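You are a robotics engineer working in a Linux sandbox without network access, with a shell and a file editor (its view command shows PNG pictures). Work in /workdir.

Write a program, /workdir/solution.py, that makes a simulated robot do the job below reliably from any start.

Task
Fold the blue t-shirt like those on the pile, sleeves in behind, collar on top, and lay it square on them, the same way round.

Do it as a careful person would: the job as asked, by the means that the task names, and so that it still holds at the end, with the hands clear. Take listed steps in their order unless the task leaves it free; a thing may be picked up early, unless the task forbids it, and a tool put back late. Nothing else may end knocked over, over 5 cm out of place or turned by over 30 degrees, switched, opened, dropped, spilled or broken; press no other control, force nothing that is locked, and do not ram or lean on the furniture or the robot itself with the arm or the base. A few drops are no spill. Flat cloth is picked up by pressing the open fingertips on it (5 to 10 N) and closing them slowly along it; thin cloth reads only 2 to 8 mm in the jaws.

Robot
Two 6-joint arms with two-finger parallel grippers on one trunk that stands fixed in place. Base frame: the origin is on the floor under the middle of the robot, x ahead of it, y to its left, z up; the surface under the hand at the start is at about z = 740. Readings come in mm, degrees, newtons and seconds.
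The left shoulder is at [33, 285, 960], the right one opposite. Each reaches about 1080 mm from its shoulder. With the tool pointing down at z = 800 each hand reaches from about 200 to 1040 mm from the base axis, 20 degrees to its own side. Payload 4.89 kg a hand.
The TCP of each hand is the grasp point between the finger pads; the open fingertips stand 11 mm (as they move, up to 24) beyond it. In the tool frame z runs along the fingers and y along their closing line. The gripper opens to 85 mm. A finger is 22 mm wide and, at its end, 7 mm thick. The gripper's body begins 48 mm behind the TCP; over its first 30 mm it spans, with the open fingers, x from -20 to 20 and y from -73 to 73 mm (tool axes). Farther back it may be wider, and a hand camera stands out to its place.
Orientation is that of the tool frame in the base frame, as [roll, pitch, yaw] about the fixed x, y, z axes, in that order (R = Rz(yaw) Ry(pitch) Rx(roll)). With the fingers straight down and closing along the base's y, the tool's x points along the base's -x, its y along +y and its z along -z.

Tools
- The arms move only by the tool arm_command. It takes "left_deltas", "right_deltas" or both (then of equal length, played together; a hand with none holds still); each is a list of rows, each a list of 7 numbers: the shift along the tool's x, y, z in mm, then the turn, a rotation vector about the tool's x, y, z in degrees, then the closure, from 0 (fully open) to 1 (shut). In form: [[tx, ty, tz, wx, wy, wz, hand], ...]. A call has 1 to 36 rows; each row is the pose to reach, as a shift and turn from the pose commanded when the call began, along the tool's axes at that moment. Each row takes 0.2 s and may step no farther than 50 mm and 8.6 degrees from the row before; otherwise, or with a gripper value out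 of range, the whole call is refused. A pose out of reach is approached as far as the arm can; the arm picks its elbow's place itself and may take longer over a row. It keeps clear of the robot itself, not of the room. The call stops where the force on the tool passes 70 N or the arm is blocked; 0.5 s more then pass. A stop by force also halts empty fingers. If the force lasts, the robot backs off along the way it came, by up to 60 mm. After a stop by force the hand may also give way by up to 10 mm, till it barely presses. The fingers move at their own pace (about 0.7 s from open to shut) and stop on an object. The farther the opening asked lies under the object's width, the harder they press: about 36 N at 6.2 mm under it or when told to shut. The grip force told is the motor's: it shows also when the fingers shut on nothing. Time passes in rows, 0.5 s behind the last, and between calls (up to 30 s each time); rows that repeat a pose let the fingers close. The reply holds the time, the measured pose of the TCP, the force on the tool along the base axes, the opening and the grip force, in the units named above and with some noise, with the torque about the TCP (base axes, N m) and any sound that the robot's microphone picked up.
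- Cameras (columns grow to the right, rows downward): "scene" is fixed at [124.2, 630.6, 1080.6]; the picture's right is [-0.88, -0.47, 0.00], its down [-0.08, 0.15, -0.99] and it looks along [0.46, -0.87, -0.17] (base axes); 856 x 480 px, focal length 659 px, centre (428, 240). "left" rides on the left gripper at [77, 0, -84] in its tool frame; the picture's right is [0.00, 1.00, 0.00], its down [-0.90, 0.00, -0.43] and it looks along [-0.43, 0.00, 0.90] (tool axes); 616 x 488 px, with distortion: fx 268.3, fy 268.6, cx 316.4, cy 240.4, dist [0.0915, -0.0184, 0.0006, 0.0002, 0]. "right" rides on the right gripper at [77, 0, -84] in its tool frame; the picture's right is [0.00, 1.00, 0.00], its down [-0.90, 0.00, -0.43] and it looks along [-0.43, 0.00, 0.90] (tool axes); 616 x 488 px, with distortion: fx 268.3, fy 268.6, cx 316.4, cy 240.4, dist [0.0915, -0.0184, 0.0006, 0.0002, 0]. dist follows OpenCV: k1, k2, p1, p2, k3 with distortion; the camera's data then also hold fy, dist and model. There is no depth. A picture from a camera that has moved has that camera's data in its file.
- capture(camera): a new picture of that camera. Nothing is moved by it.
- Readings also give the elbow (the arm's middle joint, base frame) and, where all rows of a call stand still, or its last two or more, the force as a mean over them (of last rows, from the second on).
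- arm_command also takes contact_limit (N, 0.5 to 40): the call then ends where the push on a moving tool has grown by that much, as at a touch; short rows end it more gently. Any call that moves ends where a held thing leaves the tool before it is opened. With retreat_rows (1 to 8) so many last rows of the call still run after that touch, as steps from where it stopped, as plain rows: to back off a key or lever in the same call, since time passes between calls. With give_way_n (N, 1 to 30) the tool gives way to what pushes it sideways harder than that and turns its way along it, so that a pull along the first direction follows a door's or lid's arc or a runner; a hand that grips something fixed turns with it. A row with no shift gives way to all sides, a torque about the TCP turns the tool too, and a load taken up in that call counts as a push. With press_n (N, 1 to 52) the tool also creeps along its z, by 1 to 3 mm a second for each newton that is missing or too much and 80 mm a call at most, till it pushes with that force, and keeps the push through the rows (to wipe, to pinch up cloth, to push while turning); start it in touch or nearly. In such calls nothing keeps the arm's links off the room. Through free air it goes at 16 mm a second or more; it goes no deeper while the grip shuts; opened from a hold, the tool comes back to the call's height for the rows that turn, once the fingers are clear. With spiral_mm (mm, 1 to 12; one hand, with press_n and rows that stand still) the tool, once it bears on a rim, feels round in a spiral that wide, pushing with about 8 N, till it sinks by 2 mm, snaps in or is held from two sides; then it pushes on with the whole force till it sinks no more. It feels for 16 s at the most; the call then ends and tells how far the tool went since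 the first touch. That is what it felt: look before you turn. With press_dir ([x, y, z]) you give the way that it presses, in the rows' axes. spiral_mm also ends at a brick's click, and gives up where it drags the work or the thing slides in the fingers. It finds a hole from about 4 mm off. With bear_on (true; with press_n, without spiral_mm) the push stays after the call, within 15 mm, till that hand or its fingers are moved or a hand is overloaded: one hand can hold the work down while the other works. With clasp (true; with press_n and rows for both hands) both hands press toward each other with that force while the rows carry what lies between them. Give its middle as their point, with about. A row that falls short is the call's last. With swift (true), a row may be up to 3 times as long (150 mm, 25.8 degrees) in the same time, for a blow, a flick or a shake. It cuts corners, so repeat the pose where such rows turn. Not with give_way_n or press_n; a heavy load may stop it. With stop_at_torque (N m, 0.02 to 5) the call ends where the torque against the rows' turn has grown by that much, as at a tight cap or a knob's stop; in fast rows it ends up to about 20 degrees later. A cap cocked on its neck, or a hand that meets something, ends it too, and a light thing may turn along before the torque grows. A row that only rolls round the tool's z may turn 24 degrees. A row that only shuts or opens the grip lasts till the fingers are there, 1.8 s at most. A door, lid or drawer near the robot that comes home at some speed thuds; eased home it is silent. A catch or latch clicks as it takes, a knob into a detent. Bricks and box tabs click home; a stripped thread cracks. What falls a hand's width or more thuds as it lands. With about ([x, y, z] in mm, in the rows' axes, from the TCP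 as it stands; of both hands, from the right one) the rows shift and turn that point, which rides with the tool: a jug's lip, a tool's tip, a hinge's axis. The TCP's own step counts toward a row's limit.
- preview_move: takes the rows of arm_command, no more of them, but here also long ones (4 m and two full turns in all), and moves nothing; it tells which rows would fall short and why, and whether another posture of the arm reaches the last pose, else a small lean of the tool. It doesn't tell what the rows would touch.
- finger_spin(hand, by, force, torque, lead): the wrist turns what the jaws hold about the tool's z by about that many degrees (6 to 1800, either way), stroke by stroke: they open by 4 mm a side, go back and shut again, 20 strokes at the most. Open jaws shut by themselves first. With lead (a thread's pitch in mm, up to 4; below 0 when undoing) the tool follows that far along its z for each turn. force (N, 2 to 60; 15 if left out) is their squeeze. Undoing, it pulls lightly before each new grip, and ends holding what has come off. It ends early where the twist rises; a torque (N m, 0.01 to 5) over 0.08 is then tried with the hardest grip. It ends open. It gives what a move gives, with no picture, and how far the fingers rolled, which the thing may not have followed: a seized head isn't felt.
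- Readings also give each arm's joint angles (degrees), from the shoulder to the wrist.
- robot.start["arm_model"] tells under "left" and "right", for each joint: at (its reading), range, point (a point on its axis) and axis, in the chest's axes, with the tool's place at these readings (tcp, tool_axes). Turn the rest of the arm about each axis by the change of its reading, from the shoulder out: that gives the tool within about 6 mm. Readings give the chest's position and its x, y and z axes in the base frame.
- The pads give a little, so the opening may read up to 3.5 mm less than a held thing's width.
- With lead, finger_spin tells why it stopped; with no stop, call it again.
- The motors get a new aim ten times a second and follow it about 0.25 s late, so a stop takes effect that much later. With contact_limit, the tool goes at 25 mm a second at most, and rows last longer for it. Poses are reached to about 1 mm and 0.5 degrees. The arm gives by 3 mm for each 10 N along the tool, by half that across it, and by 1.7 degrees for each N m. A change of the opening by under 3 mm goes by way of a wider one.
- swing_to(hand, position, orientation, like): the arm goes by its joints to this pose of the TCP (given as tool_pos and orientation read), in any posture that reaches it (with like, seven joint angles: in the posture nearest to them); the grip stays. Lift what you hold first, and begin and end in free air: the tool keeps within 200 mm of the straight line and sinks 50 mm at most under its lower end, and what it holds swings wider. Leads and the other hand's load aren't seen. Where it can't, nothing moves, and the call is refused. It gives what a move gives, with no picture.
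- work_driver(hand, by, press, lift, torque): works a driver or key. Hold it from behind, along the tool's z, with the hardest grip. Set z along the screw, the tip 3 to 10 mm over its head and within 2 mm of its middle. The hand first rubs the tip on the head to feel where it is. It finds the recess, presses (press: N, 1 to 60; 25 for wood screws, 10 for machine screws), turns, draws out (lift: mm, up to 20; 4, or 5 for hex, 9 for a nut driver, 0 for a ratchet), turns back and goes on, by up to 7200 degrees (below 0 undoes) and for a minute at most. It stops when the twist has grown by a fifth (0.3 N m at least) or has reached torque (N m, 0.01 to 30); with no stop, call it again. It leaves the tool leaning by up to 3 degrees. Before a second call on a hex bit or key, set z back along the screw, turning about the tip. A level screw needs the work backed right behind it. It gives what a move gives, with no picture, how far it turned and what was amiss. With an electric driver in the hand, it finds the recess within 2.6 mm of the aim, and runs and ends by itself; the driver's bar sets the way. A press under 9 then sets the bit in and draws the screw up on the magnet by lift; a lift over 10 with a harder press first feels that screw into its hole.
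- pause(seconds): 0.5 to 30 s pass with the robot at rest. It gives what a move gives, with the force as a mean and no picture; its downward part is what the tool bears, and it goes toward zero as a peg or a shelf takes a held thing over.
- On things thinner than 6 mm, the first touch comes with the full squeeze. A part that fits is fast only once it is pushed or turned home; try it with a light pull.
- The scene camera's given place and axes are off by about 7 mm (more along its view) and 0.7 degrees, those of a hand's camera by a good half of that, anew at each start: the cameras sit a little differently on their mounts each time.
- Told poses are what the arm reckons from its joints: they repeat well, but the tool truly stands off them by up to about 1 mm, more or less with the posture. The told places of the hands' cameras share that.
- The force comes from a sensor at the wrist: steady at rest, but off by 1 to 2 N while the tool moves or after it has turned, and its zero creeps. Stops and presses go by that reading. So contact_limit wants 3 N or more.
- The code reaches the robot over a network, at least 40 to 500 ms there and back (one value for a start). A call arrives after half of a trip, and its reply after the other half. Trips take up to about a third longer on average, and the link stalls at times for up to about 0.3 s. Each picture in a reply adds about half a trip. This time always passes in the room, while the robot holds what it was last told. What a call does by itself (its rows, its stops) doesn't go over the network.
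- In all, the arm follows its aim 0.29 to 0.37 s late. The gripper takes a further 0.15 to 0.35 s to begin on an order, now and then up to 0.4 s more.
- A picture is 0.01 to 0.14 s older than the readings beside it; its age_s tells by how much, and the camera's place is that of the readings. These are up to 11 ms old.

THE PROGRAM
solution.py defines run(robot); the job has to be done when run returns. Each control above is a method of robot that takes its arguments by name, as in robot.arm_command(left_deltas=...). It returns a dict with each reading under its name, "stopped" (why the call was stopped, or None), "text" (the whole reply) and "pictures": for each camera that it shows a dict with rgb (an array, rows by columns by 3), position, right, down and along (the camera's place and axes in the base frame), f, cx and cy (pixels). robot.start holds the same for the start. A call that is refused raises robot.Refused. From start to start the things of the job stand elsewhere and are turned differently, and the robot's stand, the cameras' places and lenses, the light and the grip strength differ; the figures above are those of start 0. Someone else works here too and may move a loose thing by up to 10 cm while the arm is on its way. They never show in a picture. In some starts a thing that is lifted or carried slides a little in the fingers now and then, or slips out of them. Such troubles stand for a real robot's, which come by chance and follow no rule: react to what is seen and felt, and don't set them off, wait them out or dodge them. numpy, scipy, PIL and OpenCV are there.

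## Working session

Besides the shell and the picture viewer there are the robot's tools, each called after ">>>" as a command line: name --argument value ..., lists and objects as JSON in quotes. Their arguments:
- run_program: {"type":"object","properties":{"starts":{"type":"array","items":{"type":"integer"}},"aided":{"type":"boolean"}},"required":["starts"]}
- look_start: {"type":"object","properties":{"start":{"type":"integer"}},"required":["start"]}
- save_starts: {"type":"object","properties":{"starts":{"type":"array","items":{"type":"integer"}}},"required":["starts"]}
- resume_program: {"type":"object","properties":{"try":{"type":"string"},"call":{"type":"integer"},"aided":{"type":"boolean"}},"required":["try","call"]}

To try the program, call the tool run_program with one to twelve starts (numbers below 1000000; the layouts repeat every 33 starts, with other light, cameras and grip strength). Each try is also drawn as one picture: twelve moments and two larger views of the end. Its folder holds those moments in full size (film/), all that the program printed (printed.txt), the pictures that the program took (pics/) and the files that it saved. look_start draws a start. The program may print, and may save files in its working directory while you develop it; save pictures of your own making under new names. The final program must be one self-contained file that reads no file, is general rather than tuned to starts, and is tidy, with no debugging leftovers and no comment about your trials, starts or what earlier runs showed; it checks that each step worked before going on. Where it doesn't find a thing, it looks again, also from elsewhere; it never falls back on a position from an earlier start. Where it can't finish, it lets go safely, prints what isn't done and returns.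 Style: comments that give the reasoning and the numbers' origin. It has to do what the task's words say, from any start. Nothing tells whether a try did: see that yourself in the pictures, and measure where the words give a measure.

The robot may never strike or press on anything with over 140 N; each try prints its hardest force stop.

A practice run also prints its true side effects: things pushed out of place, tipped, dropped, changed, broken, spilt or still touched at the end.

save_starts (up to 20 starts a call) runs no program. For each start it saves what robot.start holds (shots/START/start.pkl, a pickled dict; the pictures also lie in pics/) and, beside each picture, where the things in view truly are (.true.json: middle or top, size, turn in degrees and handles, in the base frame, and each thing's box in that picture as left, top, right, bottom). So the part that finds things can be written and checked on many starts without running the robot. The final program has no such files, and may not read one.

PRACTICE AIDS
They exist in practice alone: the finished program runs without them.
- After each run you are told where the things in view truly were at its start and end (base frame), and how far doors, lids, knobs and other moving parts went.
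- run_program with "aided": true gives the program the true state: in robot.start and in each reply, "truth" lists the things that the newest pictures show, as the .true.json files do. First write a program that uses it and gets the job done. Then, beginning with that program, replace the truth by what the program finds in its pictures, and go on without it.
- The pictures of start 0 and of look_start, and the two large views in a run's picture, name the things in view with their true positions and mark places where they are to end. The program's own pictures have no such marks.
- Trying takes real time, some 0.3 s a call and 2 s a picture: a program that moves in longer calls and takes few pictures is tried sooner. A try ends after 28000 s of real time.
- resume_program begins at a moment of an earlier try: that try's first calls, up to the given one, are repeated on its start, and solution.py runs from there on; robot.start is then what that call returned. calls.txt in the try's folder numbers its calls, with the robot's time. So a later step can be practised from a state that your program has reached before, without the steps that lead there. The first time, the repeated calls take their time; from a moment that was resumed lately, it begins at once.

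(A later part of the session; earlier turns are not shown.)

```bash
cd /workdir; ls; ls dev tmp; cat dev/mk.sh
```

```text
dev
pics
runs
shots
solution.py
start0
tmp
dev:
dbg.py
e1.py
e10.py
e11.py
e12.py
e13.py
e14.py
e15.py
e2.py
e3.py
e4.py
e5.py
e6.py
e7.py
e8.py
e9.py
ecommon.py
fake.py
lib0.py
load.py
mk.sh
p0_head.py
p1_arm.py
p2_move.py
p3_see.py
vis0.py

tmp:
a.png
b.png
c.png
c001_scene.pkl
c002_left.pkl
c003_right.pkl
c005_scene.pkl
c006_right.pkl
c006_scene.pkl
c008_scene.pkl
c009_left.pkl
c009_right.pkl
c010_left.pkl
c010_right.pkl
c010_scene.pkl
c011_left.pkl
c011_right.pkl
c011_scene.pkl
c012_right.pkl
c012_scene.pkl
c013_left.pkl
c013_scene.pkl
c014_right.pkl
c014_scene.pkl
c015_right.pkl
c015_scene.pkl
c016_left.pkl
c017_left.pkl
c017_right.pkl
c017_scene.pkl
c018_right.pkl
c018_scene.pkl
c019_left.pkl
c020_right.pkl
c020_scene.pkl
c021_left.pkl
c022_left.pkl
c022_right.pkl
c023_right.pkl
c023_scene.pkl
c024_scene.pkl
c025_left.pkl
c025_scene.pkl
c026_right.pkl
c026_scene.pkl
c027_scene.pkl
c028_scene.pkl
c029_left.pkl
c029_scene.pkl
c030_right.pkl
c030_scene.pkl
c031_scene.pkl
c034_left.pkl
c035_left.pkl
c035_right.pkl
c036_right.pkl
c040_left.pkl
c041_left.pkl
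c041_right.pkl
c042_right.pkl
caps.py
dry.py
fin.py
log.txt
mont.py
show.py
t.py
tab.py
cd /workdir/dev; cat p[0-9]_*.py dbg.py ecommon.py $1 > ../solution.py
```

```bash
cd /workdir/dev; cat p0_head.py p1_arm.py p2_move.py
```

```text
from itertools import combinations

import numpy as np
import cv2
from scipy import ndimage
from scipy.optimize import least_squares
from scipy.spatial import cKDTree
from scipy.spatial.transform import Rotation

HANDS = ("left", "right")
UP = np.array([0.0, 0.0, 1.0])
TABLE = 740.0       # height of the table, from the robot's description
TIP = 24.0          # shut fingertips stand this far beyond the TCP
FULL_OPEN = 85.0
CAMERA = np.array([77.0, 0.0, -84.0])       # a hand's camera, in tool axes from the TCP


def unit(v):
    v = np.asarray(v, float)
    return v / np.maximum(np.linalg.norm(v, axis=-1, keepdims=True), 1e-9)


def heading(degrees):
    return np.array([np.cos(np.radians(degrees)), np.sin(np.radians(degrees))])


def bearing(v):
    return float(np.degrees(np.arctan2(v[1], v[0])))


def wrap(degrees, period=360.0):
    return (degrees + period / 2) % period - period / 2


def at(xy, height):
    """The point so high over the table."""
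    return np.array([xy[0], xy[1], TABLE + height])


class Axes:
    """A garment's own axes on the table: u across, v from the collar toward the hem."""

    def __init__(self, origin, collar):
        self.origin, self.collar = np.asarray(origin, float), collar
        self.u, self.v = heading(collar + 90), -heading(collar)

    def world(self, uv):
        return self.origin + np.asarray(uv, float) @ np.array([self.u, self.v])

    def local(self, xy):
        return (np.asarray(xy, float) - self.origin) @ np.array([self.u, self.v]).T


class Setback(Exception):
    """A step did not work; the hands let go and the job is taken up afresh."""


def tool_frames(yaw, pitch=0.0, roll=0.0):
    """Tool pointing down, its camera side facing away from `yaw`, closing across `yaw`.
    Pitch swings the fingers toward `yaw` and keeps both tips level; roll swings them sideways."""
    angles = np.stack(np.broadcast_arrays(yaw, -np.asarray(pitch), roll), -1).astype(float)
    return Rotation.from_euler("ZYX", angles, degrees=True).as_matrix() @ np.diag([-1.0, 1.0, -1.0])


def tip_shortfall(opening):
    """Open fingertips end short of shut ones, by 13 mm at full opening: they swing on links."""
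    return 13.0 * (max(opening - 10.0, 0.0) / (FULL_OPEN - 10.0)) ** 2


class Arm:
    """Closed-form posture of one arm (elbow up, wrist ahead, as it starts) and balls that cover it."""

    # Balls on the hand, (x, y, z, radius) in tool axes from the TCP: fingers, their links, body,
    # wrist housing, camera, and a boss on the back that stands 52 mm off the axis.
    HAND = np.array([[0, 14, 2, 16], [0, -14, 2, 16], [0, 32, -42, 25], [0, -32, -42, 25],
                     [0, 0, -90, 42], [0, 0, -140, 42], [0, 0, -190, 42], [0, 0, -235, 45],
                     [0, 0, -270, 45], [80, 0, -92, 27], [-33, 14, -88, 24], [-33, -14, -88, 24]], float)
    RADII = np.r_[HAND[:, 3], [45] * 5, [48] * 4, [65] * 4]

    def __init__(self, model):
        point = np.array(model["point"], float) + model["chest"]
        axis = np.array(model["axis"], float)
        self.base = point[0]
        self.side = -np.sign(axis[0][2])                       # +1 left, -1 right
        in_plane = lambda v: np.linalg.norm(v - (v @ axis[1]) * axis[1])
        self.upper = in_plane(point[3] - point[1])
        self.fore = in_plane(point[4] - point[3])
        self.offset = abs((point[5] - point[0]) @ axis[1])
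        self.knuckle = abs((point[6] - point[5]) @ axis[5])
        self.hand = abs((np.array(model["tcp"]) + model["chest"] - point[5]) @ axis[6])

    def posture(self, tip, frames):
        """For fingertips at `tip` and each tool frame: reach to spare (mm), last joint (degrees),
        how squarely the wrist is bent (0 = singular) and the balls' centres."""
        x, z = frames[..., 0], frames[..., 2]
        tcp = tip - TIP * z
        wrist = tcp - self.hand * z
        d = wrist - self.base
        radius = np.maximum(np.hypot(d[:, 0], d[:, 1]), self.offset + 1)
        swing = np.arctan2(d[:, 1], d[:, 0]) + self.side * np.arcsin(self.offset / radius)
        ahead = np.stack([np.cos(swing), np.sin(swing), 0 * swing], -1)
        across = np.cross(UP, ahead)
        out = self.side * across
        knuckle = np.cross(z, across)
        bend = np.linalg.norm(knuckle, axis=-1)
        knuckle = unit(knuckle)
        inner = wrist - self.knuckle * knuckle
        end = inner + self.offset * out
        span = np.linalg.norm(end - self.base, axis=-1)
        line = (end - self.base) / span[:, None]
        along = np.minimum((span ** 2 + self.upper ** 2 - self.fore ** 2) / (2 * span), self.upper)
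        elbow = (self.base + along[:, None] * line
                 + np.sqrt(self.upper ** 2 - along ** 2)[:, None] * np.cross(line, across))
        spin = np.degrees(np.arctan2(np.sum(np.cross(knuckle, x) * z, -1), -np.sum(knuckle * x, -1)))
        links = [inner + 30 * knuckle, inner - 25 * knuckle, end - 70 * out, end - 20 * out, end + 20 * out]
        links += [end + k * (elbow - end) for k in (0.2, 0.4, 0.6, 0.8)]
        links += [elbow] + [elbow + k * (self.base - elbow) - self.offset * out for k in (0, 0.25, 0.5)]
        balls = np.concatenate([tcp[:, None] + self.HAND[:, :3] @ frames.transpose(0, 2, 1),
                                np.stack(links, 1)], 1)
        spare = np.minimum(self.upper + self.fore - span, np.minimum(span - 150, radius - self.offset - 60))
        return spare, self.side * spin, bend, balls


def gaps_between(balls_a, balls_b):
    """Least clearance between two arms for every pair of their postures."""
    a, b = balls_a.astype("f4"), balls_b.astype("f4")
    centre = a[:, 0].mean(0)
    a, b = (a - centre).reshape(-1, 3), (b - centre).reshape(-1, 3)
    d = np.sqrt(np.maximum((a * a).sum(1)[:, None] + (b * b).sum(1) - 2 * a @ b.T, 0))
    radii = Arm.RADII.astype("f4")
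    d = (d.reshape(len(balls_a), len(radii), -1) - radii[:, None]).min(1)
    return (d.reshape(len(balls_a), len(balls_b), -1) - radii).min(2)


class Stop:
    """A waypoint: for each hand the fingertips' place and the yaw across which the jaws close.
    `kind` limits how the planner may lean the hands ("fixed": each brings its lean as a third
    item); `speed` (mm/s) is for the way there."""

    # (pitch, roll) choices and the cost of leaning by 30 degrees. A pinch needs both fingertips
    # on the table, so it allows no roll; hanging cloth hardly cares how the hand leans.
    LEANS = {"pinch": (np.array([(p, 0) for p in range(-48, 49, 8)], float), 2.0),
             "low": (np.array([(p, r) for p in range(-60, 61, 12) for r in range(-36, 37, 12)], float), 0.6),
             "free": (np.array([(p, r) for p in range(-75, 76, 15) for r in range(-75, 76, 15)
                                if np.hypot(p, r) < 80], float), 0.15)}

    def __init__(self, hands, kind="free", speed=230.0, name=None):
        self.hands, self.kind, self.speed, self.name = hands, kind, speed, name

    def leans(self, hand, yaw):
        if self.kind == "fixed":
            return self.hands[hand][2][None], 0.0
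        choices, weight = self.LEANS[self.kind]
        return choices @ np.array([heading(yaw), heading(yaw + 90)]), weight


def leaned(yaw, lean):
    """Tool frame for a yaw and a lean: the horizontal vector (degrees) that the fingers swing along."""
    lean = np.asarray(lean, float)
    tilt = np.stack([lean[..., 1], -lean[..., 0], 0 * lean[..., 0]], -1)
    return Rotation.from_rotvec(tilt, degrees=True).as_matrix() @ tool_frames(yaw)


class Body:
    """Plans and plays the moves of both arms. A hand's pose is [x, y, z, yaw, lean x, lean y]."""

    IMPOSSIBLE = 1000.0

    def __init__(self, robot):
        self.robot = robot
        self.now = robot.start
        chest = np.array(robot.start["chest position"], float)
        self.arms = {h: Arm(dict(robot.start["arm_model"][h], chest=chest)) for h in HANDS}
        self.opening = {h: FULL_OPEN for h in HANDS}
        self.ground = lambda xy: np.full(xy.shape[:-1], TABLE)

    def frame(self, hand):
        return Rotation.from_euler("xyz", self.now[hand + "_orientation"], degrees=True).as_matrix()

    def tip(self, hand):
        return np.array(self.now[hand + "_tool_pos"]) + TIP * self.frame(hand)[:, 2]

    def unwound(self, hand, tip, yaw):
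        """The same yaw, counted so that going straight to it never passes the last joint's stop."""
        arm = self.arms[hand]
        ahead = bearing(tip - arm.base) + 12 * arm.side
        return ahead + wrap(yaw - ahead)

    def pose(self, hand):
        frame, tip = self.frame(hand), self.tip(hand)
        lean = unit(frame[:2, 2]) * np.degrees(np.arccos(np.clip(-frame[2, 2], -1, 1)))
        upright = leaned(0, lean).T @ frame
        yaw = np.degrees(np.arctan2(upright[0, 1], upright[0, 0]))
        joints = self.now[hand + "_joint angles"]
        rough = self.arms[hand].side * (joints[-1] - joints[0])
        return np.r_[tip, rough + wrap(yaw - rough), lean]

    def choices(self, hand, tip, yaw, leans, weight):
        """Cost and covering balls for each lean of one hand at one place."""
        arm = self.arms[hand]
        spare, spin, bend, balls = arm.posture(tip, leaned(yaw, leans))
        rough = arm.side * (yaw - bearing(tip - arm.base)) - 12
        spin = rough + wrap(spin - rough)
        upper = balls[:, 2:-4]
        room = (upper[..., 2] - Arm.RADII[2:-4] - self.ground(upper[..., :2])).min(1)
        post = (np.hypot(balls[..., 0] - arm.base[0], balls[..., 1]) - Arm.RADII - 50).min(1)
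        lack = np.maximum.reduce([6 - spare, abs(spin) - 168, 100 * (0.3 - bend), 3 - room, -post])
        cost = (weight * (leans ** 2).sum(1) / 900 + (np.maximum(35 - spare, 0) / 20) ** 2
                + (np.maximum(20 - room, 0) / 15) ** 2 + np.where(lack > 0, self.IMPOSSIBLE + 20 * lack, 0))
        keep = np.argsort(cost)[:30]
        return cost[keep], leans[keep], balls[keep]

    def plan(self, stops, from_here=True):
        """Choose for each hand which way round its jaws stand, and its lean at every waypoint, so
        that all is in reach and clear (dynamic programming). Gives (cost, [(stop, poses)])."""
        hands = list(stops[0].hands)
        start = {h: self.pose(h) for h in hands}
        points = {h: [start[h][:3]] * from_here + [s.hands[h][0] for s in stops] for h in hands}
        stops = [Stop(None, "start")] * from_here + list(stops)
        marks, steps = [0.0], [stops[0]]
        for i in range(1, len(stops)):
            parts = int(max(np.linalg.norm(points[h][i] - points[h][i - 1]) for h in hands) // 140) + 1
            parts += 2 * (stops[i - 1].kind == "start" and parts > 1)      # the wrists may turn far on this leg
            marks += [i - 1 + k / parts for k in range(1, parts + 1)]
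            steps += [Stop(None, "free", stops[i].speed)] * (parts - 1) + [stops[i]]
        options = {h: [] for h in hands}
        for h in hands:
            for flip in (0,) if stops[-1].kind == "fixed" else (0, 180):
                tip, first = stops[int(from_here)].hands[h]
                shift = self.unwound(h, tip, first + flip) - first
                yaws = [start[h][3]] * from_here + [s.hands[h][1] + shift for s in stops[int(from_here):]]
                track = np.column_stack([np.interp(marks, range(len(stops)), column)
                                         for column in np.column_stack([points[h], yaws]).T])
                table = []
                for step, place in zip(steps, track):
                    leans = (start[h][None, 4:], 0.0) if step.kind == "start" else step.leans(h, place[3])
                    table.append(self.choices(h, place[:3], place[3], *leans))
                options[h].append((track, table))
        pairs = [[o] for o in options[hands[0]]]
        if len(hands) == 2:
            pairs = [p + [o] for p in pairs for o in options[hands[1]]]
        best = (np.inf, None)
        bound = lambda pair: sum(c[0][0] for _, table in pair for c in table[int(from_here):])
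        for pair in sorted(pairs, key=bound):
            if bound(pair) >= best[0]:
                break
            cost, leans = self.cheapest_leans(steps, [table for _, table in pair])
            cost += sum(np.abs(np.diff(track[:, 3])).sum() for track, _ in pair) / 300
            if cost < best[0]:
                best = (cost, [(step, {h: np.r_[pair[k][0][i], leans[i][k]] for k, h in enumerate(hands)})
                               for i, step in enumerate(steps) if step.kind != "start"])
        return best

    def cheapest_leans(self, steps, tables):
        total, back, previous = 0.0, [], None
        for i, step in enumerate(steps):
            first = tables[0][i]
            second = tables[1][i] if len(tables) == 2 else (np.zeros(1), np.zeros((1, 2)), None)
            cost = first[0][:, None] + second[0]
            if second[2] is not None:
                gap = gaps_between(first[2], second[2])
                cost = cost + (np.maximum(35 - gap, 0) / 20) ** 2 + self.IMPOSSIBLE * (gap < 8)
            if step.kind == "start":
                cost = 0 * cost
            if previous is not None:
                change = [((old[:, None] - new[1]) ** 2).sum(2) / 1200 for old, new in zip(previous, (first, second))]
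                half = total[:, None, :] + change[0][:, :, None]
                whole = half.min(0)[:, :, None] + change[1]
                back.append((half.argmin(0), whole.argmin(1)))
                total = whole.min(1)
            total = total + cost
            previous = (first[1], second[1])
        picks = [np.unravel_index(total.argmin(), total.shape)]
        for from_first, from_second in back[::-1]:
            b = from_second[picks[0]]
            picks.insert(0, (from_first[picks[0][0], b], b))
        return total.min(), [[table[i][1][pick[k]] for k, table in enumerate(tables)] for i, pick in enumerate(picks)]

    def command(self, tracks, **options):
        """One call: for each hand a list of poses, at the opening last set for it."""
        rows = {}
        for hand, poses in tracks.items():
            origin, axes = np.array(self.now[hand + "_tool_pos"]), self.frame(hand)
            rows[hand + "_deltas"] = []
            for pose in poses:
                frame = leaned(pose[3], pose[4:])
                shift = axes.T @ (pose[:3] - TIP * frame[:, 2] - origin)
                turn = Rotation.from_matrix(axes.T @ frame).as_rotvec(degrees=True)
                rows[hand + "_deltas"].append([*map(float, shift), *map(float, turn), self.closure(hand)])
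        self.now = self.robot.arm_command(**rows, **options)

    def closure(self, hand):
        return float(np.clip(1 - self.opening[hand] / FULL_OPEN, 0, 1))

    def play(self, route, until=None, **options):
        """Follow a planned route up to the waypoint of that name, and take that part off it."""
        part = []
        while route and not (part and until and part[-1][0].name == until):
            part.append(route.pop(0))
        hands = list(part[0][1])
        knots = {h: np.array([self.pose(h)] + [poses[h] for _, poses in part]) for h in hands}
        # Rows last 0.2 s and may step 50 mm and 8.6 degrees.
        spans = np.full(len(part), 0.05)
        for h in hands:
            d = np.diff(knots[h], axis=0)
            spans = np.maximum.reduce([spans, np.linalg.norm(d[:, :3], axis=1) / [0.2 * s.speed for s, _ in part],
                                       (abs(d[:, 3]) + np.linalg.norm(d[:, 4:], axis=1)) / 8.3])
        clock = np.r_[0, np.cumsum(spans)]
        # Shorter first and last rows keep hanging cloth from swinging.
        count = int(np.ceil(clock[-1] + 1.0))
        pace = np.ones(count)
        pace[[0, -1]] = 0.5
        times = np.cumsum(pace) * clock[-1] / pace.sum()
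        tracks = {h: np.column_stack([np.interp(times, clock, column) for column in knots[h].T]) for h in hands}
        begin = 0
        while begin < count:
            end = min(begin + 36, count)
            for h in hands:       # a rotation vector cannot tell half a turn or more
                far = np.flatnonzero(np.abs(tracks[h][begin:end, 3:] - tracks[h][begin, 3:]).sum(1) > 165)
                end = begin + far[0] if len(far) else end
            self.command({h: tracks[h][begin:end] for h in hands}, **options)
            if self.now["stopped"] or max(np.linalg.norm(self.tip(h) - tracks[h][end - 1, :3]) for h in hands) > 15:
                return False
            begin = end
        return True

    def grip(self, openings, rows=1, shifts=None, **options):
        """Move the fingers in so many equal steps, while the hands make the given shifts (base axes)."""
        deltas = {}
        for hand, opening in openings.items():
            before = np.r_[np.zeros(6), self.closure(hand)]
            self.opening[hand] = opening
            shift = self.frame(hand).T @ shifts[hand] if shifts else np.zeros(3)
            deltas[hand + "_deltas"] = np.linspace(before, np.r_[shift, 0, 0, 0, self.closure(hand)], rows + 1)[1:].tolist()
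        self.now = self.robot.arm_command(**deltas, **options)

    def viewpoint(self, hand, target, distance, yaw, aside):
        """Pose that has `target` in the middle of the finger-free part of the picture, from as
        nearly above `target + aside` as the arm reaches."""
        arm = self.arms[hand]
        home = unit(arm.base[:2] - target[:2])
        best = (np.inf, None)
        for slant in range(-24, 60, 4):
            ray = unit(np.r_[-aside / distance - np.tan(np.radians(slant)) * home, -1])
            # That middle lies 10 degrees off the fingers' direction.
            lean = unit(ray[:2]) * np.degrees(np.arccos(-ray[2])) - 10 * heading(yaw)
            tip = target - distance * ray - leaned(yaw, lean) @ (CAMERA - [0, 0, TIP])
            cost = self.choices(hand, tip, self.unwound(hand, tip, yaw), lean[None], 0)[0][0] + abs(slant) / 8
            if cost < best[0]:
                best = (cost, (tip, yaw, lean))
        return best[1]
```

```bash
cd /workdir/dev; cat p3_see.py dbg.py ecommon.py e15.py load.py; cat ../tmp/dry.py
```

```text
class Patch:
    """A square-pixel map of part of a level plane; rows run along x, columns along y."""

    def __init__(self, centre, half, step):
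        self.step, self.origin = step, np.asarray(centre[:2], float) - half
        ticks = np.arange(0, 2 * half, step)
        self.xy = np.stack(np.meshgrid(ticks, ticks, indexing="ij"), -1) + self.origin

    def sample(self, image, xy):
        index = np.clip(np.rint((xy - self.origin) / self.step).astype(int), 0, len(image) - 1)
        return image[index[..., 0], index[..., 1]]

    def outline(self, mask, spacing=4.0):
        """The largest blob's outline, anticlockwise, as evenly spaced points."""
        contours = cv2.findContours(mask.astype("u1"), cv2.RETR_EXTERNAL, cv2.CHAIN_APPROX_NONE)[0]
        points = max(contours, key=cv2.contourArea)[:, 0, ::-1] * self.step + self.origin
        return resample(ndimage.gaussian_filter1d(points, 1.0, axis=0, mode="wrap"), spacing)

    def fill(self, outline):
        mask = np.zeros(self.xy.shape[:2], "u1")
        corners = np.rint((outline - self.origin)[:, ::-1] / self.step).astype("i4")
        return cv2.fillPoly(mask, [corners], 1) > 0


def area_of(outline):
    after = np.roll(outline, -1, 0)
    return 0.5 * np.sum(outline[:, 0] * after[:, 1] - outline[:, 1] * after[:, 0])


def resample(outline, spacing):
    outline = outline if area_of(outline) > 0 else outline[::-1]
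    ring = np.vstack([outline, outline[:1]])
    length = np.r_[0, np.cumsum(np.linalg.norm(np.diff(ring, axis=0), axis=1))]
    ticks = np.linspace(0, length[-1], max(int(length[-1] / spacing), 8), endpoint=False)
    return np.column_stack([np.interp(ticks, length, column) for column in ring.T])


class View:
    """One picture with its camera's place."""

    def __init__(self, picture, camera, correction=np.zeros(6)):
        self.camera, self.rgb = camera, np.asarray(picture["rgb"], "u1")
        self.told = (np.array(picture["position"], float),
                     np.column_stack([picture[k] for k in ("right", "down", "along")]))
        self.position, self.axes = self.corrected(correction)
        self.lens = np.array([[picture["f"], 0, picture["cx"]],
                              [0, picture.get("fy", picture["f"]), picture["cy"]], [0, 0, 1]], float)
        self.distortion = np.array(picture.get("dist", np.zeros(5)), float)
        self.clear = self.unhidden()

    def corrected(self, correction):
        """Place and axes after a small shift (mm) and turn (degrees) in the camera's own axes."""
        position, axes = self.told
        return position + axes @ correction[:3], axes @ Rotation.from_rotvec(correction[3:], degrees=True).as_matrix()

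    def unhidden(self):
        """Pixels that the hand's own fingers leave free: these are dark and rise from the lower edge,
        to no higher than the picture's middle."""
        bright = cv2.GaussianBlur(self.rgb, (0, 0), 1.5).max(2)
        dark = bright < 0.55 * np.percentile(bright, 80)
        dark[:len(dark) // 2 + 10] = False
        dark = cv2.morphologyEx(dark.astype("u1"), cv2.MORPH_CLOSE, np.ones((15, 15), "u1"))
        labels = ndimage.label(dark)[0]
        fingers = np.isin(labels, labels[-1][labels[-1] > 0])
        return cv2.dilate(fingers.astype("u1"), np.ones((19, 19), "u1")) == 0

    def pixels(self, points):
        local = (points - self.position) @ self.axes
        x, y = np.moveaxis(local[..., :2] / np.maximum(local[..., 2:], 1.0), -1, 0)
        k1, k2, p1, p2, k3 = self.distortion
        r2 = np.minimum(x * x + y * y, 3.0)       # the lens model turns back far outside the picture
        gain = 1 + r2 * (k1 + r2 * (k2 + r2 * k3))
        u = self.lens[0, 0] * (x * gain + 2 * p1 * x * y + p2 * (r2 + 2 * x * x)) + self.lens[0, 2]
        v = self.lens[1, 1] * (y * gain + 2 * p2 * x * y + p1 * (r2 + 2 * y * y)) + self.lens[1, 2]
        return np.where(r2 < 3.0, u, -99).astype("f4"), np.where(r2 < 3.0, v, -99).astype("f4")

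    def hide(self, points):
        """Leave out the pixels covered by the convex body with these corners."""
        u, v = self.pixels(points)
        corners = np.column_stack([u, v])[u != -99]
        if len(corners) > 2:
            self.clear &= cv2.fillConvexPoly(np.zeros(self.clear.shape, "u1"), cv2.convexHull(corners.astype("i4")), 1) == 0

    def from_above(self, patch, height):
        """The picture laid onto the plane so high over the table, and where it covers that plane."""
        u, v = self.pixels(np.dstack([patch.xy, np.full(patch.xy.shape[:2], TABLE + height)]))
        seen = cv2.remap(self.clear.astype("f4"), u, v, cv2.INTER_LINEAR) > 0.99
        return cv2.remap(self.rgb, u, v, cv2.INTER_LINEAR), seen

    def colours(self, patch, height):
        """Masks of the patch: seen, blue cloth, bare table, and not blue but bright (print).
        The table is grey, so its colour tells each picture's cast and exposure."""
        image, seen = self.from_above(patch, height)
        log = np.log(cv2.GaussianBlur(image.astype("f4"), (0, 0), 0.8) + 12)
        blue, green, light = log[..., 2] - log[..., 0], log[..., 1] - log[..., ::2].mean(2), log.mean(2)
        grey = seen & (abs(blue) < 0.25) & (abs(green) < 0.1) & (light > np.log(85))
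        if grey.sum() > 200:
            blue, green, light = (c - np.median(c[grey]) for c in (blue, green, light))
        else:
            light = light - np.log(170)
        cloth = seen & (blue > 0.26) & (green < 0.42 * blue)
        table = seen & (abs(blue) < 0.1) & (abs(green) < 0.055) & (light > -0.55) & (light < 0.3)
        return seen, cloth, table, seen & (blue < 0.26) & (light > -0.15)


def landmarks(view, patch):
    """SIFT features of the view from above, which looks alike from any pose, with their rays."""
    image, seen = view.from_above(patch, 20.0)
    grey = cv2.createCLAHE(2.0).apply(image[..., 0])
    mask = cv2.erode(seen.astype("u1"), np.ones((11, 11), "u1"))
    keys, codes = cv2.SIFT_create(900, contrastThreshold=0.025, enable_precise_upscale=True).detectAndCompute(grey, mask)
    xy = np.array([k.pt[::-1] for k in keys]).reshape(-1, 2) * patch.step + patch.origin
    rays = unit(np.column_stack([xy, np.full(len(xy), TABLE + 20.0)]) - view.position) @ view.axes
    return xy, rays, codes


def calibrate(views, centre):
    """The hand cameras sit about 4 mm and 0.4 degrees off their told places, which is 6 mm on the
    table. Find the corrections that make the rays to the same landmark meet."""
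    patch = Patch(centre, 640, 1.6)
    marks = [landmarks(view, patch) for view in views]
    pairs = []
    for a, b in combinations(range(len(views)), 2):
        if min(len(marks[a][0]), len(marks[b][0])) < 2:
            continue
        found = cv2.BFMatcher().knnMatch(marks[a][2], marks[b][2], k=2)
        i, j = np.array([(m.queryIdx, m.trainIdx) for m, n in found if m.distance < 0.75 * n.distance], int).reshape(-1, 2).T
        near = np.linalg.norm(marks[a][0][i] - marks[b][0][j], axis=1) < 90
        pairs.append((a, b, marks[a][1][i[near]], marks[b][1][j[near]]))

    def misses(x):
        places = [view.corrected(x.reshape(2, 6)[HANDS.index(view.camera)]) for view in views]
        gaps = [unit(np.cross(ra @ places[a][1].T, rb @ places[b][1].T)) @ (places[a][0] - places[b][0])
                for a, b, ra, rb in pairs]
        gaps = np.concatenate([[0.0], *gaps])
        # False matches count little (Cauchy, 1 mm); the told places count by their stated errors.
        return np.r_[np.sign(gaps) * np.sqrt(np.log1p(gaps ** 2)), x / np.tile([2.5] * 3 + [0.25] * 3, 2)]

    return dict(zip(HANDS, least_squares(misses, np.zeros(12), max_nfev=40).x.reshape(2, 6)))


import time as _time, pickle as _pickle
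_T0=_time.time()
def LOG(*a):
    with open("log.txt","a") as f: print(*a,file=f)
class Spy:
    """dev wrapper: logs calls, saves pictures"""
    def __init__(s,robot):
        s._r=robot; s.Refused=robot.Refused; s.n=0; s.truth={}
        s.start=dict(robot.start)
        if "left_tool_pos" not in s.start: s.start.update(robot.pause(seconds=0.5))
        if "arm_model" not in s.start: s.start["arm_model"]=ARM_MODEL
        s._t(s.start)
    def _t(s,r):
        seen={}
        for t in r.get("truth") or []:
            if t["name"].startswith("folded") and t["centre"][2]<785: continue
            s.truth[t["name"]]=t
            if t["name"]=="blue t-shirt": seen=t
        return seen
    def __getattr__(s,name):
        f=getattr(s._r,name)
        def g(**k):
            r=f(**k); s.n+=1; t=s._t(r)
            if name=="capture":
                p=dict(r["pictures"][k["camera"]]); p["truth"]=r.get("truth"); p["camera"]=k["camera"]; p["read"]=getattr(s,"_last",None) if "_last" in s.__dict__ else None
                _pickle.dump(p,open("c%03d_%s.pkl"%(s.n,k["camera"]),"wb"))
                LOG(s.n,"capture",k["camera"],{a:t[a] for a in("own_corners","neck","lies_open","top_z")} if t else "")
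            elif "left_tool_pos" in r:
                s._last={a:b for a,b in r.items() if a not in("pictures","truth")}
                rows=len(k.get("left_deltas") or k.get("right_deltas") or [])
                extra=[l for l in r["text"].split("\n") if not l.startswith(("left_","right_","time_s","chest","left joints","right joints"))]
                I=lambda v:" ".join("%.0f"%x for x in v)
                LOG(s.n,name[:5],rows,{a:b for a,b in k.items() if "deltas" not in a} or "","t=%.1f w=%.0f"%(r["time_s"],_time.time()-_T0),*["|%s p %s f %s g %s"%(h[0].upper(),I(r[h+"_tool_pos"])," ".join("%.1f"%x for x in r[h+"_force"]),r[h+"_gripper_width"]) for h in HANDS],*[e[:150] for e in extra])
            return r
        return g
ARM_MODEL={'left': {'at': [11.23, 2.79, 0.0, 99.53, 102.36, 89.93, 11.4], 'range': [[-170.0, 170.0], [-95.0, 112.0], [0.0, 0.0], [2.0, 164.0], [-66.0, 273.0], [-170.0, 170.0], [-175.0, 175.0]], 'point': [[60.0, 420.0, 0.0], [33.1, 284.6, 0.0], [33.1, 284.6, 0.0], [78.9, 409.1, 424.5], [454.6, 334.5, 340.8], [429.8, 209.9, 340.8], [528.0, 190.3, 240.9]], 'axis': [[0.0, 0.0, -1.0], [0.1948, 0.9808, 0.0], [0.0, 0.0, 0.0], [0.1948, 0.9808, 0.0], [-0.1948, -0.9808, 0.0], [0.9808, -0.1948, 0.0007], [-0.0004, 0.0013, 1.0]], 'slides': [False, False, False, False, False, False, False], 'tcp': [528.0, 190.1, 98.9], 'tool_axes': [[-1.0, -0.0029, -0.0004], [-0.0029, 1.0, -0.0013], [0.0004, -0.0013, -1.0]]}, 'right': {'at': [2.16, 3.78, 0.0, 96.52, 100.29, 90.0, 2.18], 'range': [[-170.0, 170.0], [-95.0, 112.0], [0.0, 0.0], [2.0, 164.0], [-66.0, 273.0], [-170.0, 170.0], [-175.0, 175.0]], 'point': [[60.0, -420.0, 0.0], [54.8, -282.1, 0.0], [54.8, -282.1, 0.0], [87.7, -412.0, 424.1], [473.1, -397.4, 354.0], [468.4, -270.5, 354.0], [568.3, -266.8, 254.0]], 'axis':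 [[0.0, 0.0, 1.0], [-0.0376, 0.9993, 0.0], [0.0, 0.0, 0.0], [-0.0376, 0.9993, 0.0], [0.0376, -0.9993, 0.0], [-0.9993, -0.0376, 0.0002], [-0.0002, 0.0001, -1.0]], 'slides': [False, False, False, False, False, False, False], 'tcp': [568.2, -266.7, 111.9], 'tool_axes': [[-1.0, 0.0004, 0.0002], [0.0004, 1.0, 0.0001], [-0.0002, 0.0001, -1.0]]}}
def both(pts,yaws,h,kind="free",speed=230,name=None):
    return Stop({k:(at(p,h),y) for k,p,y in zip(HANDS,pts,yaws)},kind,speed,name)
def look(b,c,height=400,spread=130):
    poses={}
    for h,s in zip(HANDS,(1,-1)):
        best=None
        for pitch in range(-10,50,5):
            for back in range(0,300,20):
                tip=at((c[0]+70-back,c[1]+s*spread),height); lean=np.array([pitch,0.])
                sp=b.arms[h].posture(tip,leaned(0,lean)[None])[0][0]
                if sp>15:
                    cost=back/20+abs(pitch+10-np.degrees(np.arctan(back/500)))/2
                    if best is None or cost<best[0]: best=(cost,np.r_[tip,0,lean])
        poses[h]=best[1]
    b.opening={h:85 for h in HANDS}
    b.play([(Stop(None),poses)])
    return [b.robot.capture(camera=h)["pictures"][h] for h in HANDS]
def inspect(b,pile):
    r=b.robot
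    b.opening={h:85 for h in HANDS}
    Y=lambda h,y:b.pose(h)[3]+wrap(y-b.pose(h)[3],180)
    yl=Y("left",0)
    b.play([(Stop(None),{"left":np.r_[at(pile+60*heading(yl),260),yl,-10*heading(yl)],"right":np.r_[at(pile+[0,-230],110),90,0,35]})])
    r.capture(camera="left"); r.capture(camera="right")
    b.play([(Stop(None),{"left":np.r_[at(pile+[200,0],150),b.pose("left")[3],0,0]})])
    b.play([(Stop(None),{"left":np.r_[at(pile+[200,0],110),-160,-35,0],"right":np.r_[at(pile+[-140,-190],100),60,20,30]})])
    r.capture(camera="left"); r.capture(camera="right")
def plan_log(b,stops):
    cost,route=b.plan(stops); LOG("plan",round(cost,1),[(s.name,[np.round(p[h][3:]).tolist() for h in p]) for s,p in route if s.name]); return cost,route
def fold(b,pts,ends,yaws,opening=42,lift=0.42,drop=10,rows=2,oneside=True,level=0,release=30):
    s=tip_shortfall(opening); best=None
    for o in (1,-1):
        P,E,Y=pts[::o],ends[::o],yaws[::o]
        stops=[both(P,Y,70,"pinch",name="over"),both(P,Y,level+3-s,"pinch",120,"down")]
        for a in (45,90,135,180):
            k=(1-np.cos(np.radians(a)))/2
            stops.append(Stop({h:(at(p+(e-p)*k,drop*k+np.linalg.norm(e-p)*lift*np.sin(np.radians(a))),y) for h,p,e,y in zip(HANDS,P,E,Y)},"low",150,"a%d"%a))
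        stops.append(both(E,Y,drop+70,"low",name="up"))
        cost,route=plan_log(b,stops)
        if best is None or cost<best[0]: best=(cost,route,P,E)
    cost,route,P,E=best
    b.opening={h:opening for h in HANDS}
    b.play(route,"over"); b.play(route,"down")
    b.grip({h:0 for h in HANDS},rows,{h:np.r_[unit(e-p)*opening/2*oneside,0] for h,p,e in zip(HANDS,P,E)},press_n=6)
    b.play(route,"a180"); b.robot.capture(camera="scene"); b.grip({h:release for h in HANDS}); b.play(route)
def stroke(b,P,E,yaw,force=4,speed=100):
    b.opening={h:0 for h in HANDS}
    cost,route=plan_log(b,[both(P,[yaw]*2,50,"low",name="over"),both(P,[yaw]*2,6,"low",120,"down"),both(E,[yaw]*2,6,"low",speed,"end"),both(E,[yaw]*2,50,"low")])
    b.play(route,"down"); b.play(route,"end",press_n=force); b.play(route)
def carry(b,O,phi,L,pile,pdir,W=125,w=205,op=46,inset=32,far=115):
    r=b.robot; d=heading(pdir); n=heading(pdir+90); v=-heading(phi); u=heading(phi-90)
    pts=[O+(L-inset+op/2)*v+s*W/2*u for s in(1,-1)]; held=[p-op/2*v for p in pts]; yaws=[phi-90]*2; y2=[pdir+90]*2
    line=lambda s:[pile+s*d+k*W/2*n for k in(1,-1)]
    up=[p-.8*w*v for p in held]; c=(up[0]+up[1])/4+(pile+125*d)/2; m=(yaws[0]+y2[0])/2
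    stops=[both(pts,yaws,90,"pinch",name="over"),both(pts,yaws,8-tip_shortfall(op),"pinch",120,"down"),
      both([p-.3*w*v for p in held],yaws,.68*w,"low",150),both(up,yaws,w+20,"low",speed=150),both(up,yaws,w+100,"low",speed=150,name="hang"),
      both([c+k*W/2*heading(m) for k in(1,-1)],[m,m],w+100,"low",180),
      both(line(far+10),y2,w+100,"low",speed=180,name="above"),
      both(line(far),y2,w+62,"low",speed=100),both(line(far-.55*w),y2,62+.62*w,"low",speed=120,name="turn"),both(line(far-w),y2,62+15,"low",120,"laid"),both(line(far-w),y2,160,"low",name="up")]
    cost,route=plan_log(b,stops)
    b.opening={h:op for h in HANDS}
    b.play(route,"over"); b.play(route,"down"); b.grip({h:0 for h in HANDS},7,{h:np.r_[-v*op/2,0] for h in HANDS},press_n=7)
    for k in("hang","above","turn","laid"):
        b.play(route,k); r.capture(camera="scene")
    b.grip({h:30 for h in HANDS}); b.play(route)
def run(robot):
    r=Spy(robot); b=Body(r)
    views=[View(r.start["pictures"][h],h) for h in HANDS]
    P=Patch((600,0),700,4); m=np.any([v.colours(P,30)[1] for v in views],0); m=ndimage.binary_opening(m,iterations=4)&(P.xy[...,0]>200)
    xy=P.xy[m]; c=xy.mean(0); n=np.linalg.eigh(np.cov(xy.T))[1][:,1]; n=n*np.sign(n[1]); a=bearing(n)-90; LOG("blue",c,a)
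    for dist,aim,aside,yaws,fw in((600,150,60,(0,0),60),(430,150,20,(-80,80),0),(430,150,60,(75,-75),0),(380,150,0,(-150,150),0),(380,150,0,(0,0),0)):
        cost,route=plan_log(b,[Stop({h:b.viewpoint(h,at(c+s*aim*n+fw*heading(a),0),dist,a+y,s*aside*n) for h,s,y in zip(HANDS,(1,-1),yaws)},"fixed",name="v")])
        if cost<1000: b.play(route); [r.capture(camera=h) for h in HANDS]
import glob,pickle,sys,time
sys.path[:0]=['/workdir/tmp']
from mont import mont
for _f in sorted(glob.glob('/workdir/dev/p[0-9]_*.py')): exec(compile(open(_f).read(),_f,'exec'))
def cap(run,c): return pickle.load(open(glob.glob(f'/workdir/runs/{run}/c{int(c):03d}_*.pkl')[0],'rb'))
def V(run,c,corr=None):
    p=cap(run,c); return View(p,p['camera'],corr[p['camera']] if corr else np.zeros(6))
def start(s): return pickle.load(open(f'/workdir/shots/{s}/start.pkl','rb'))
np.set_printoptions(precision=2,suppress=True,linewidth=180)
import sys; sys.path[:0]=['/workdir','/workdir/dev']
import solution,fake,numpy as np,os
if os.path.exists('log.txt'): os.remove('log.txt')
f=fake.Fake(int(sys.argv[1]) if sys.argv[1:] else 0,vars(solution)); solution.run(f)
print(''.join(l[:400] for l in open('log.txt') if l.startswith('plan')))
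```

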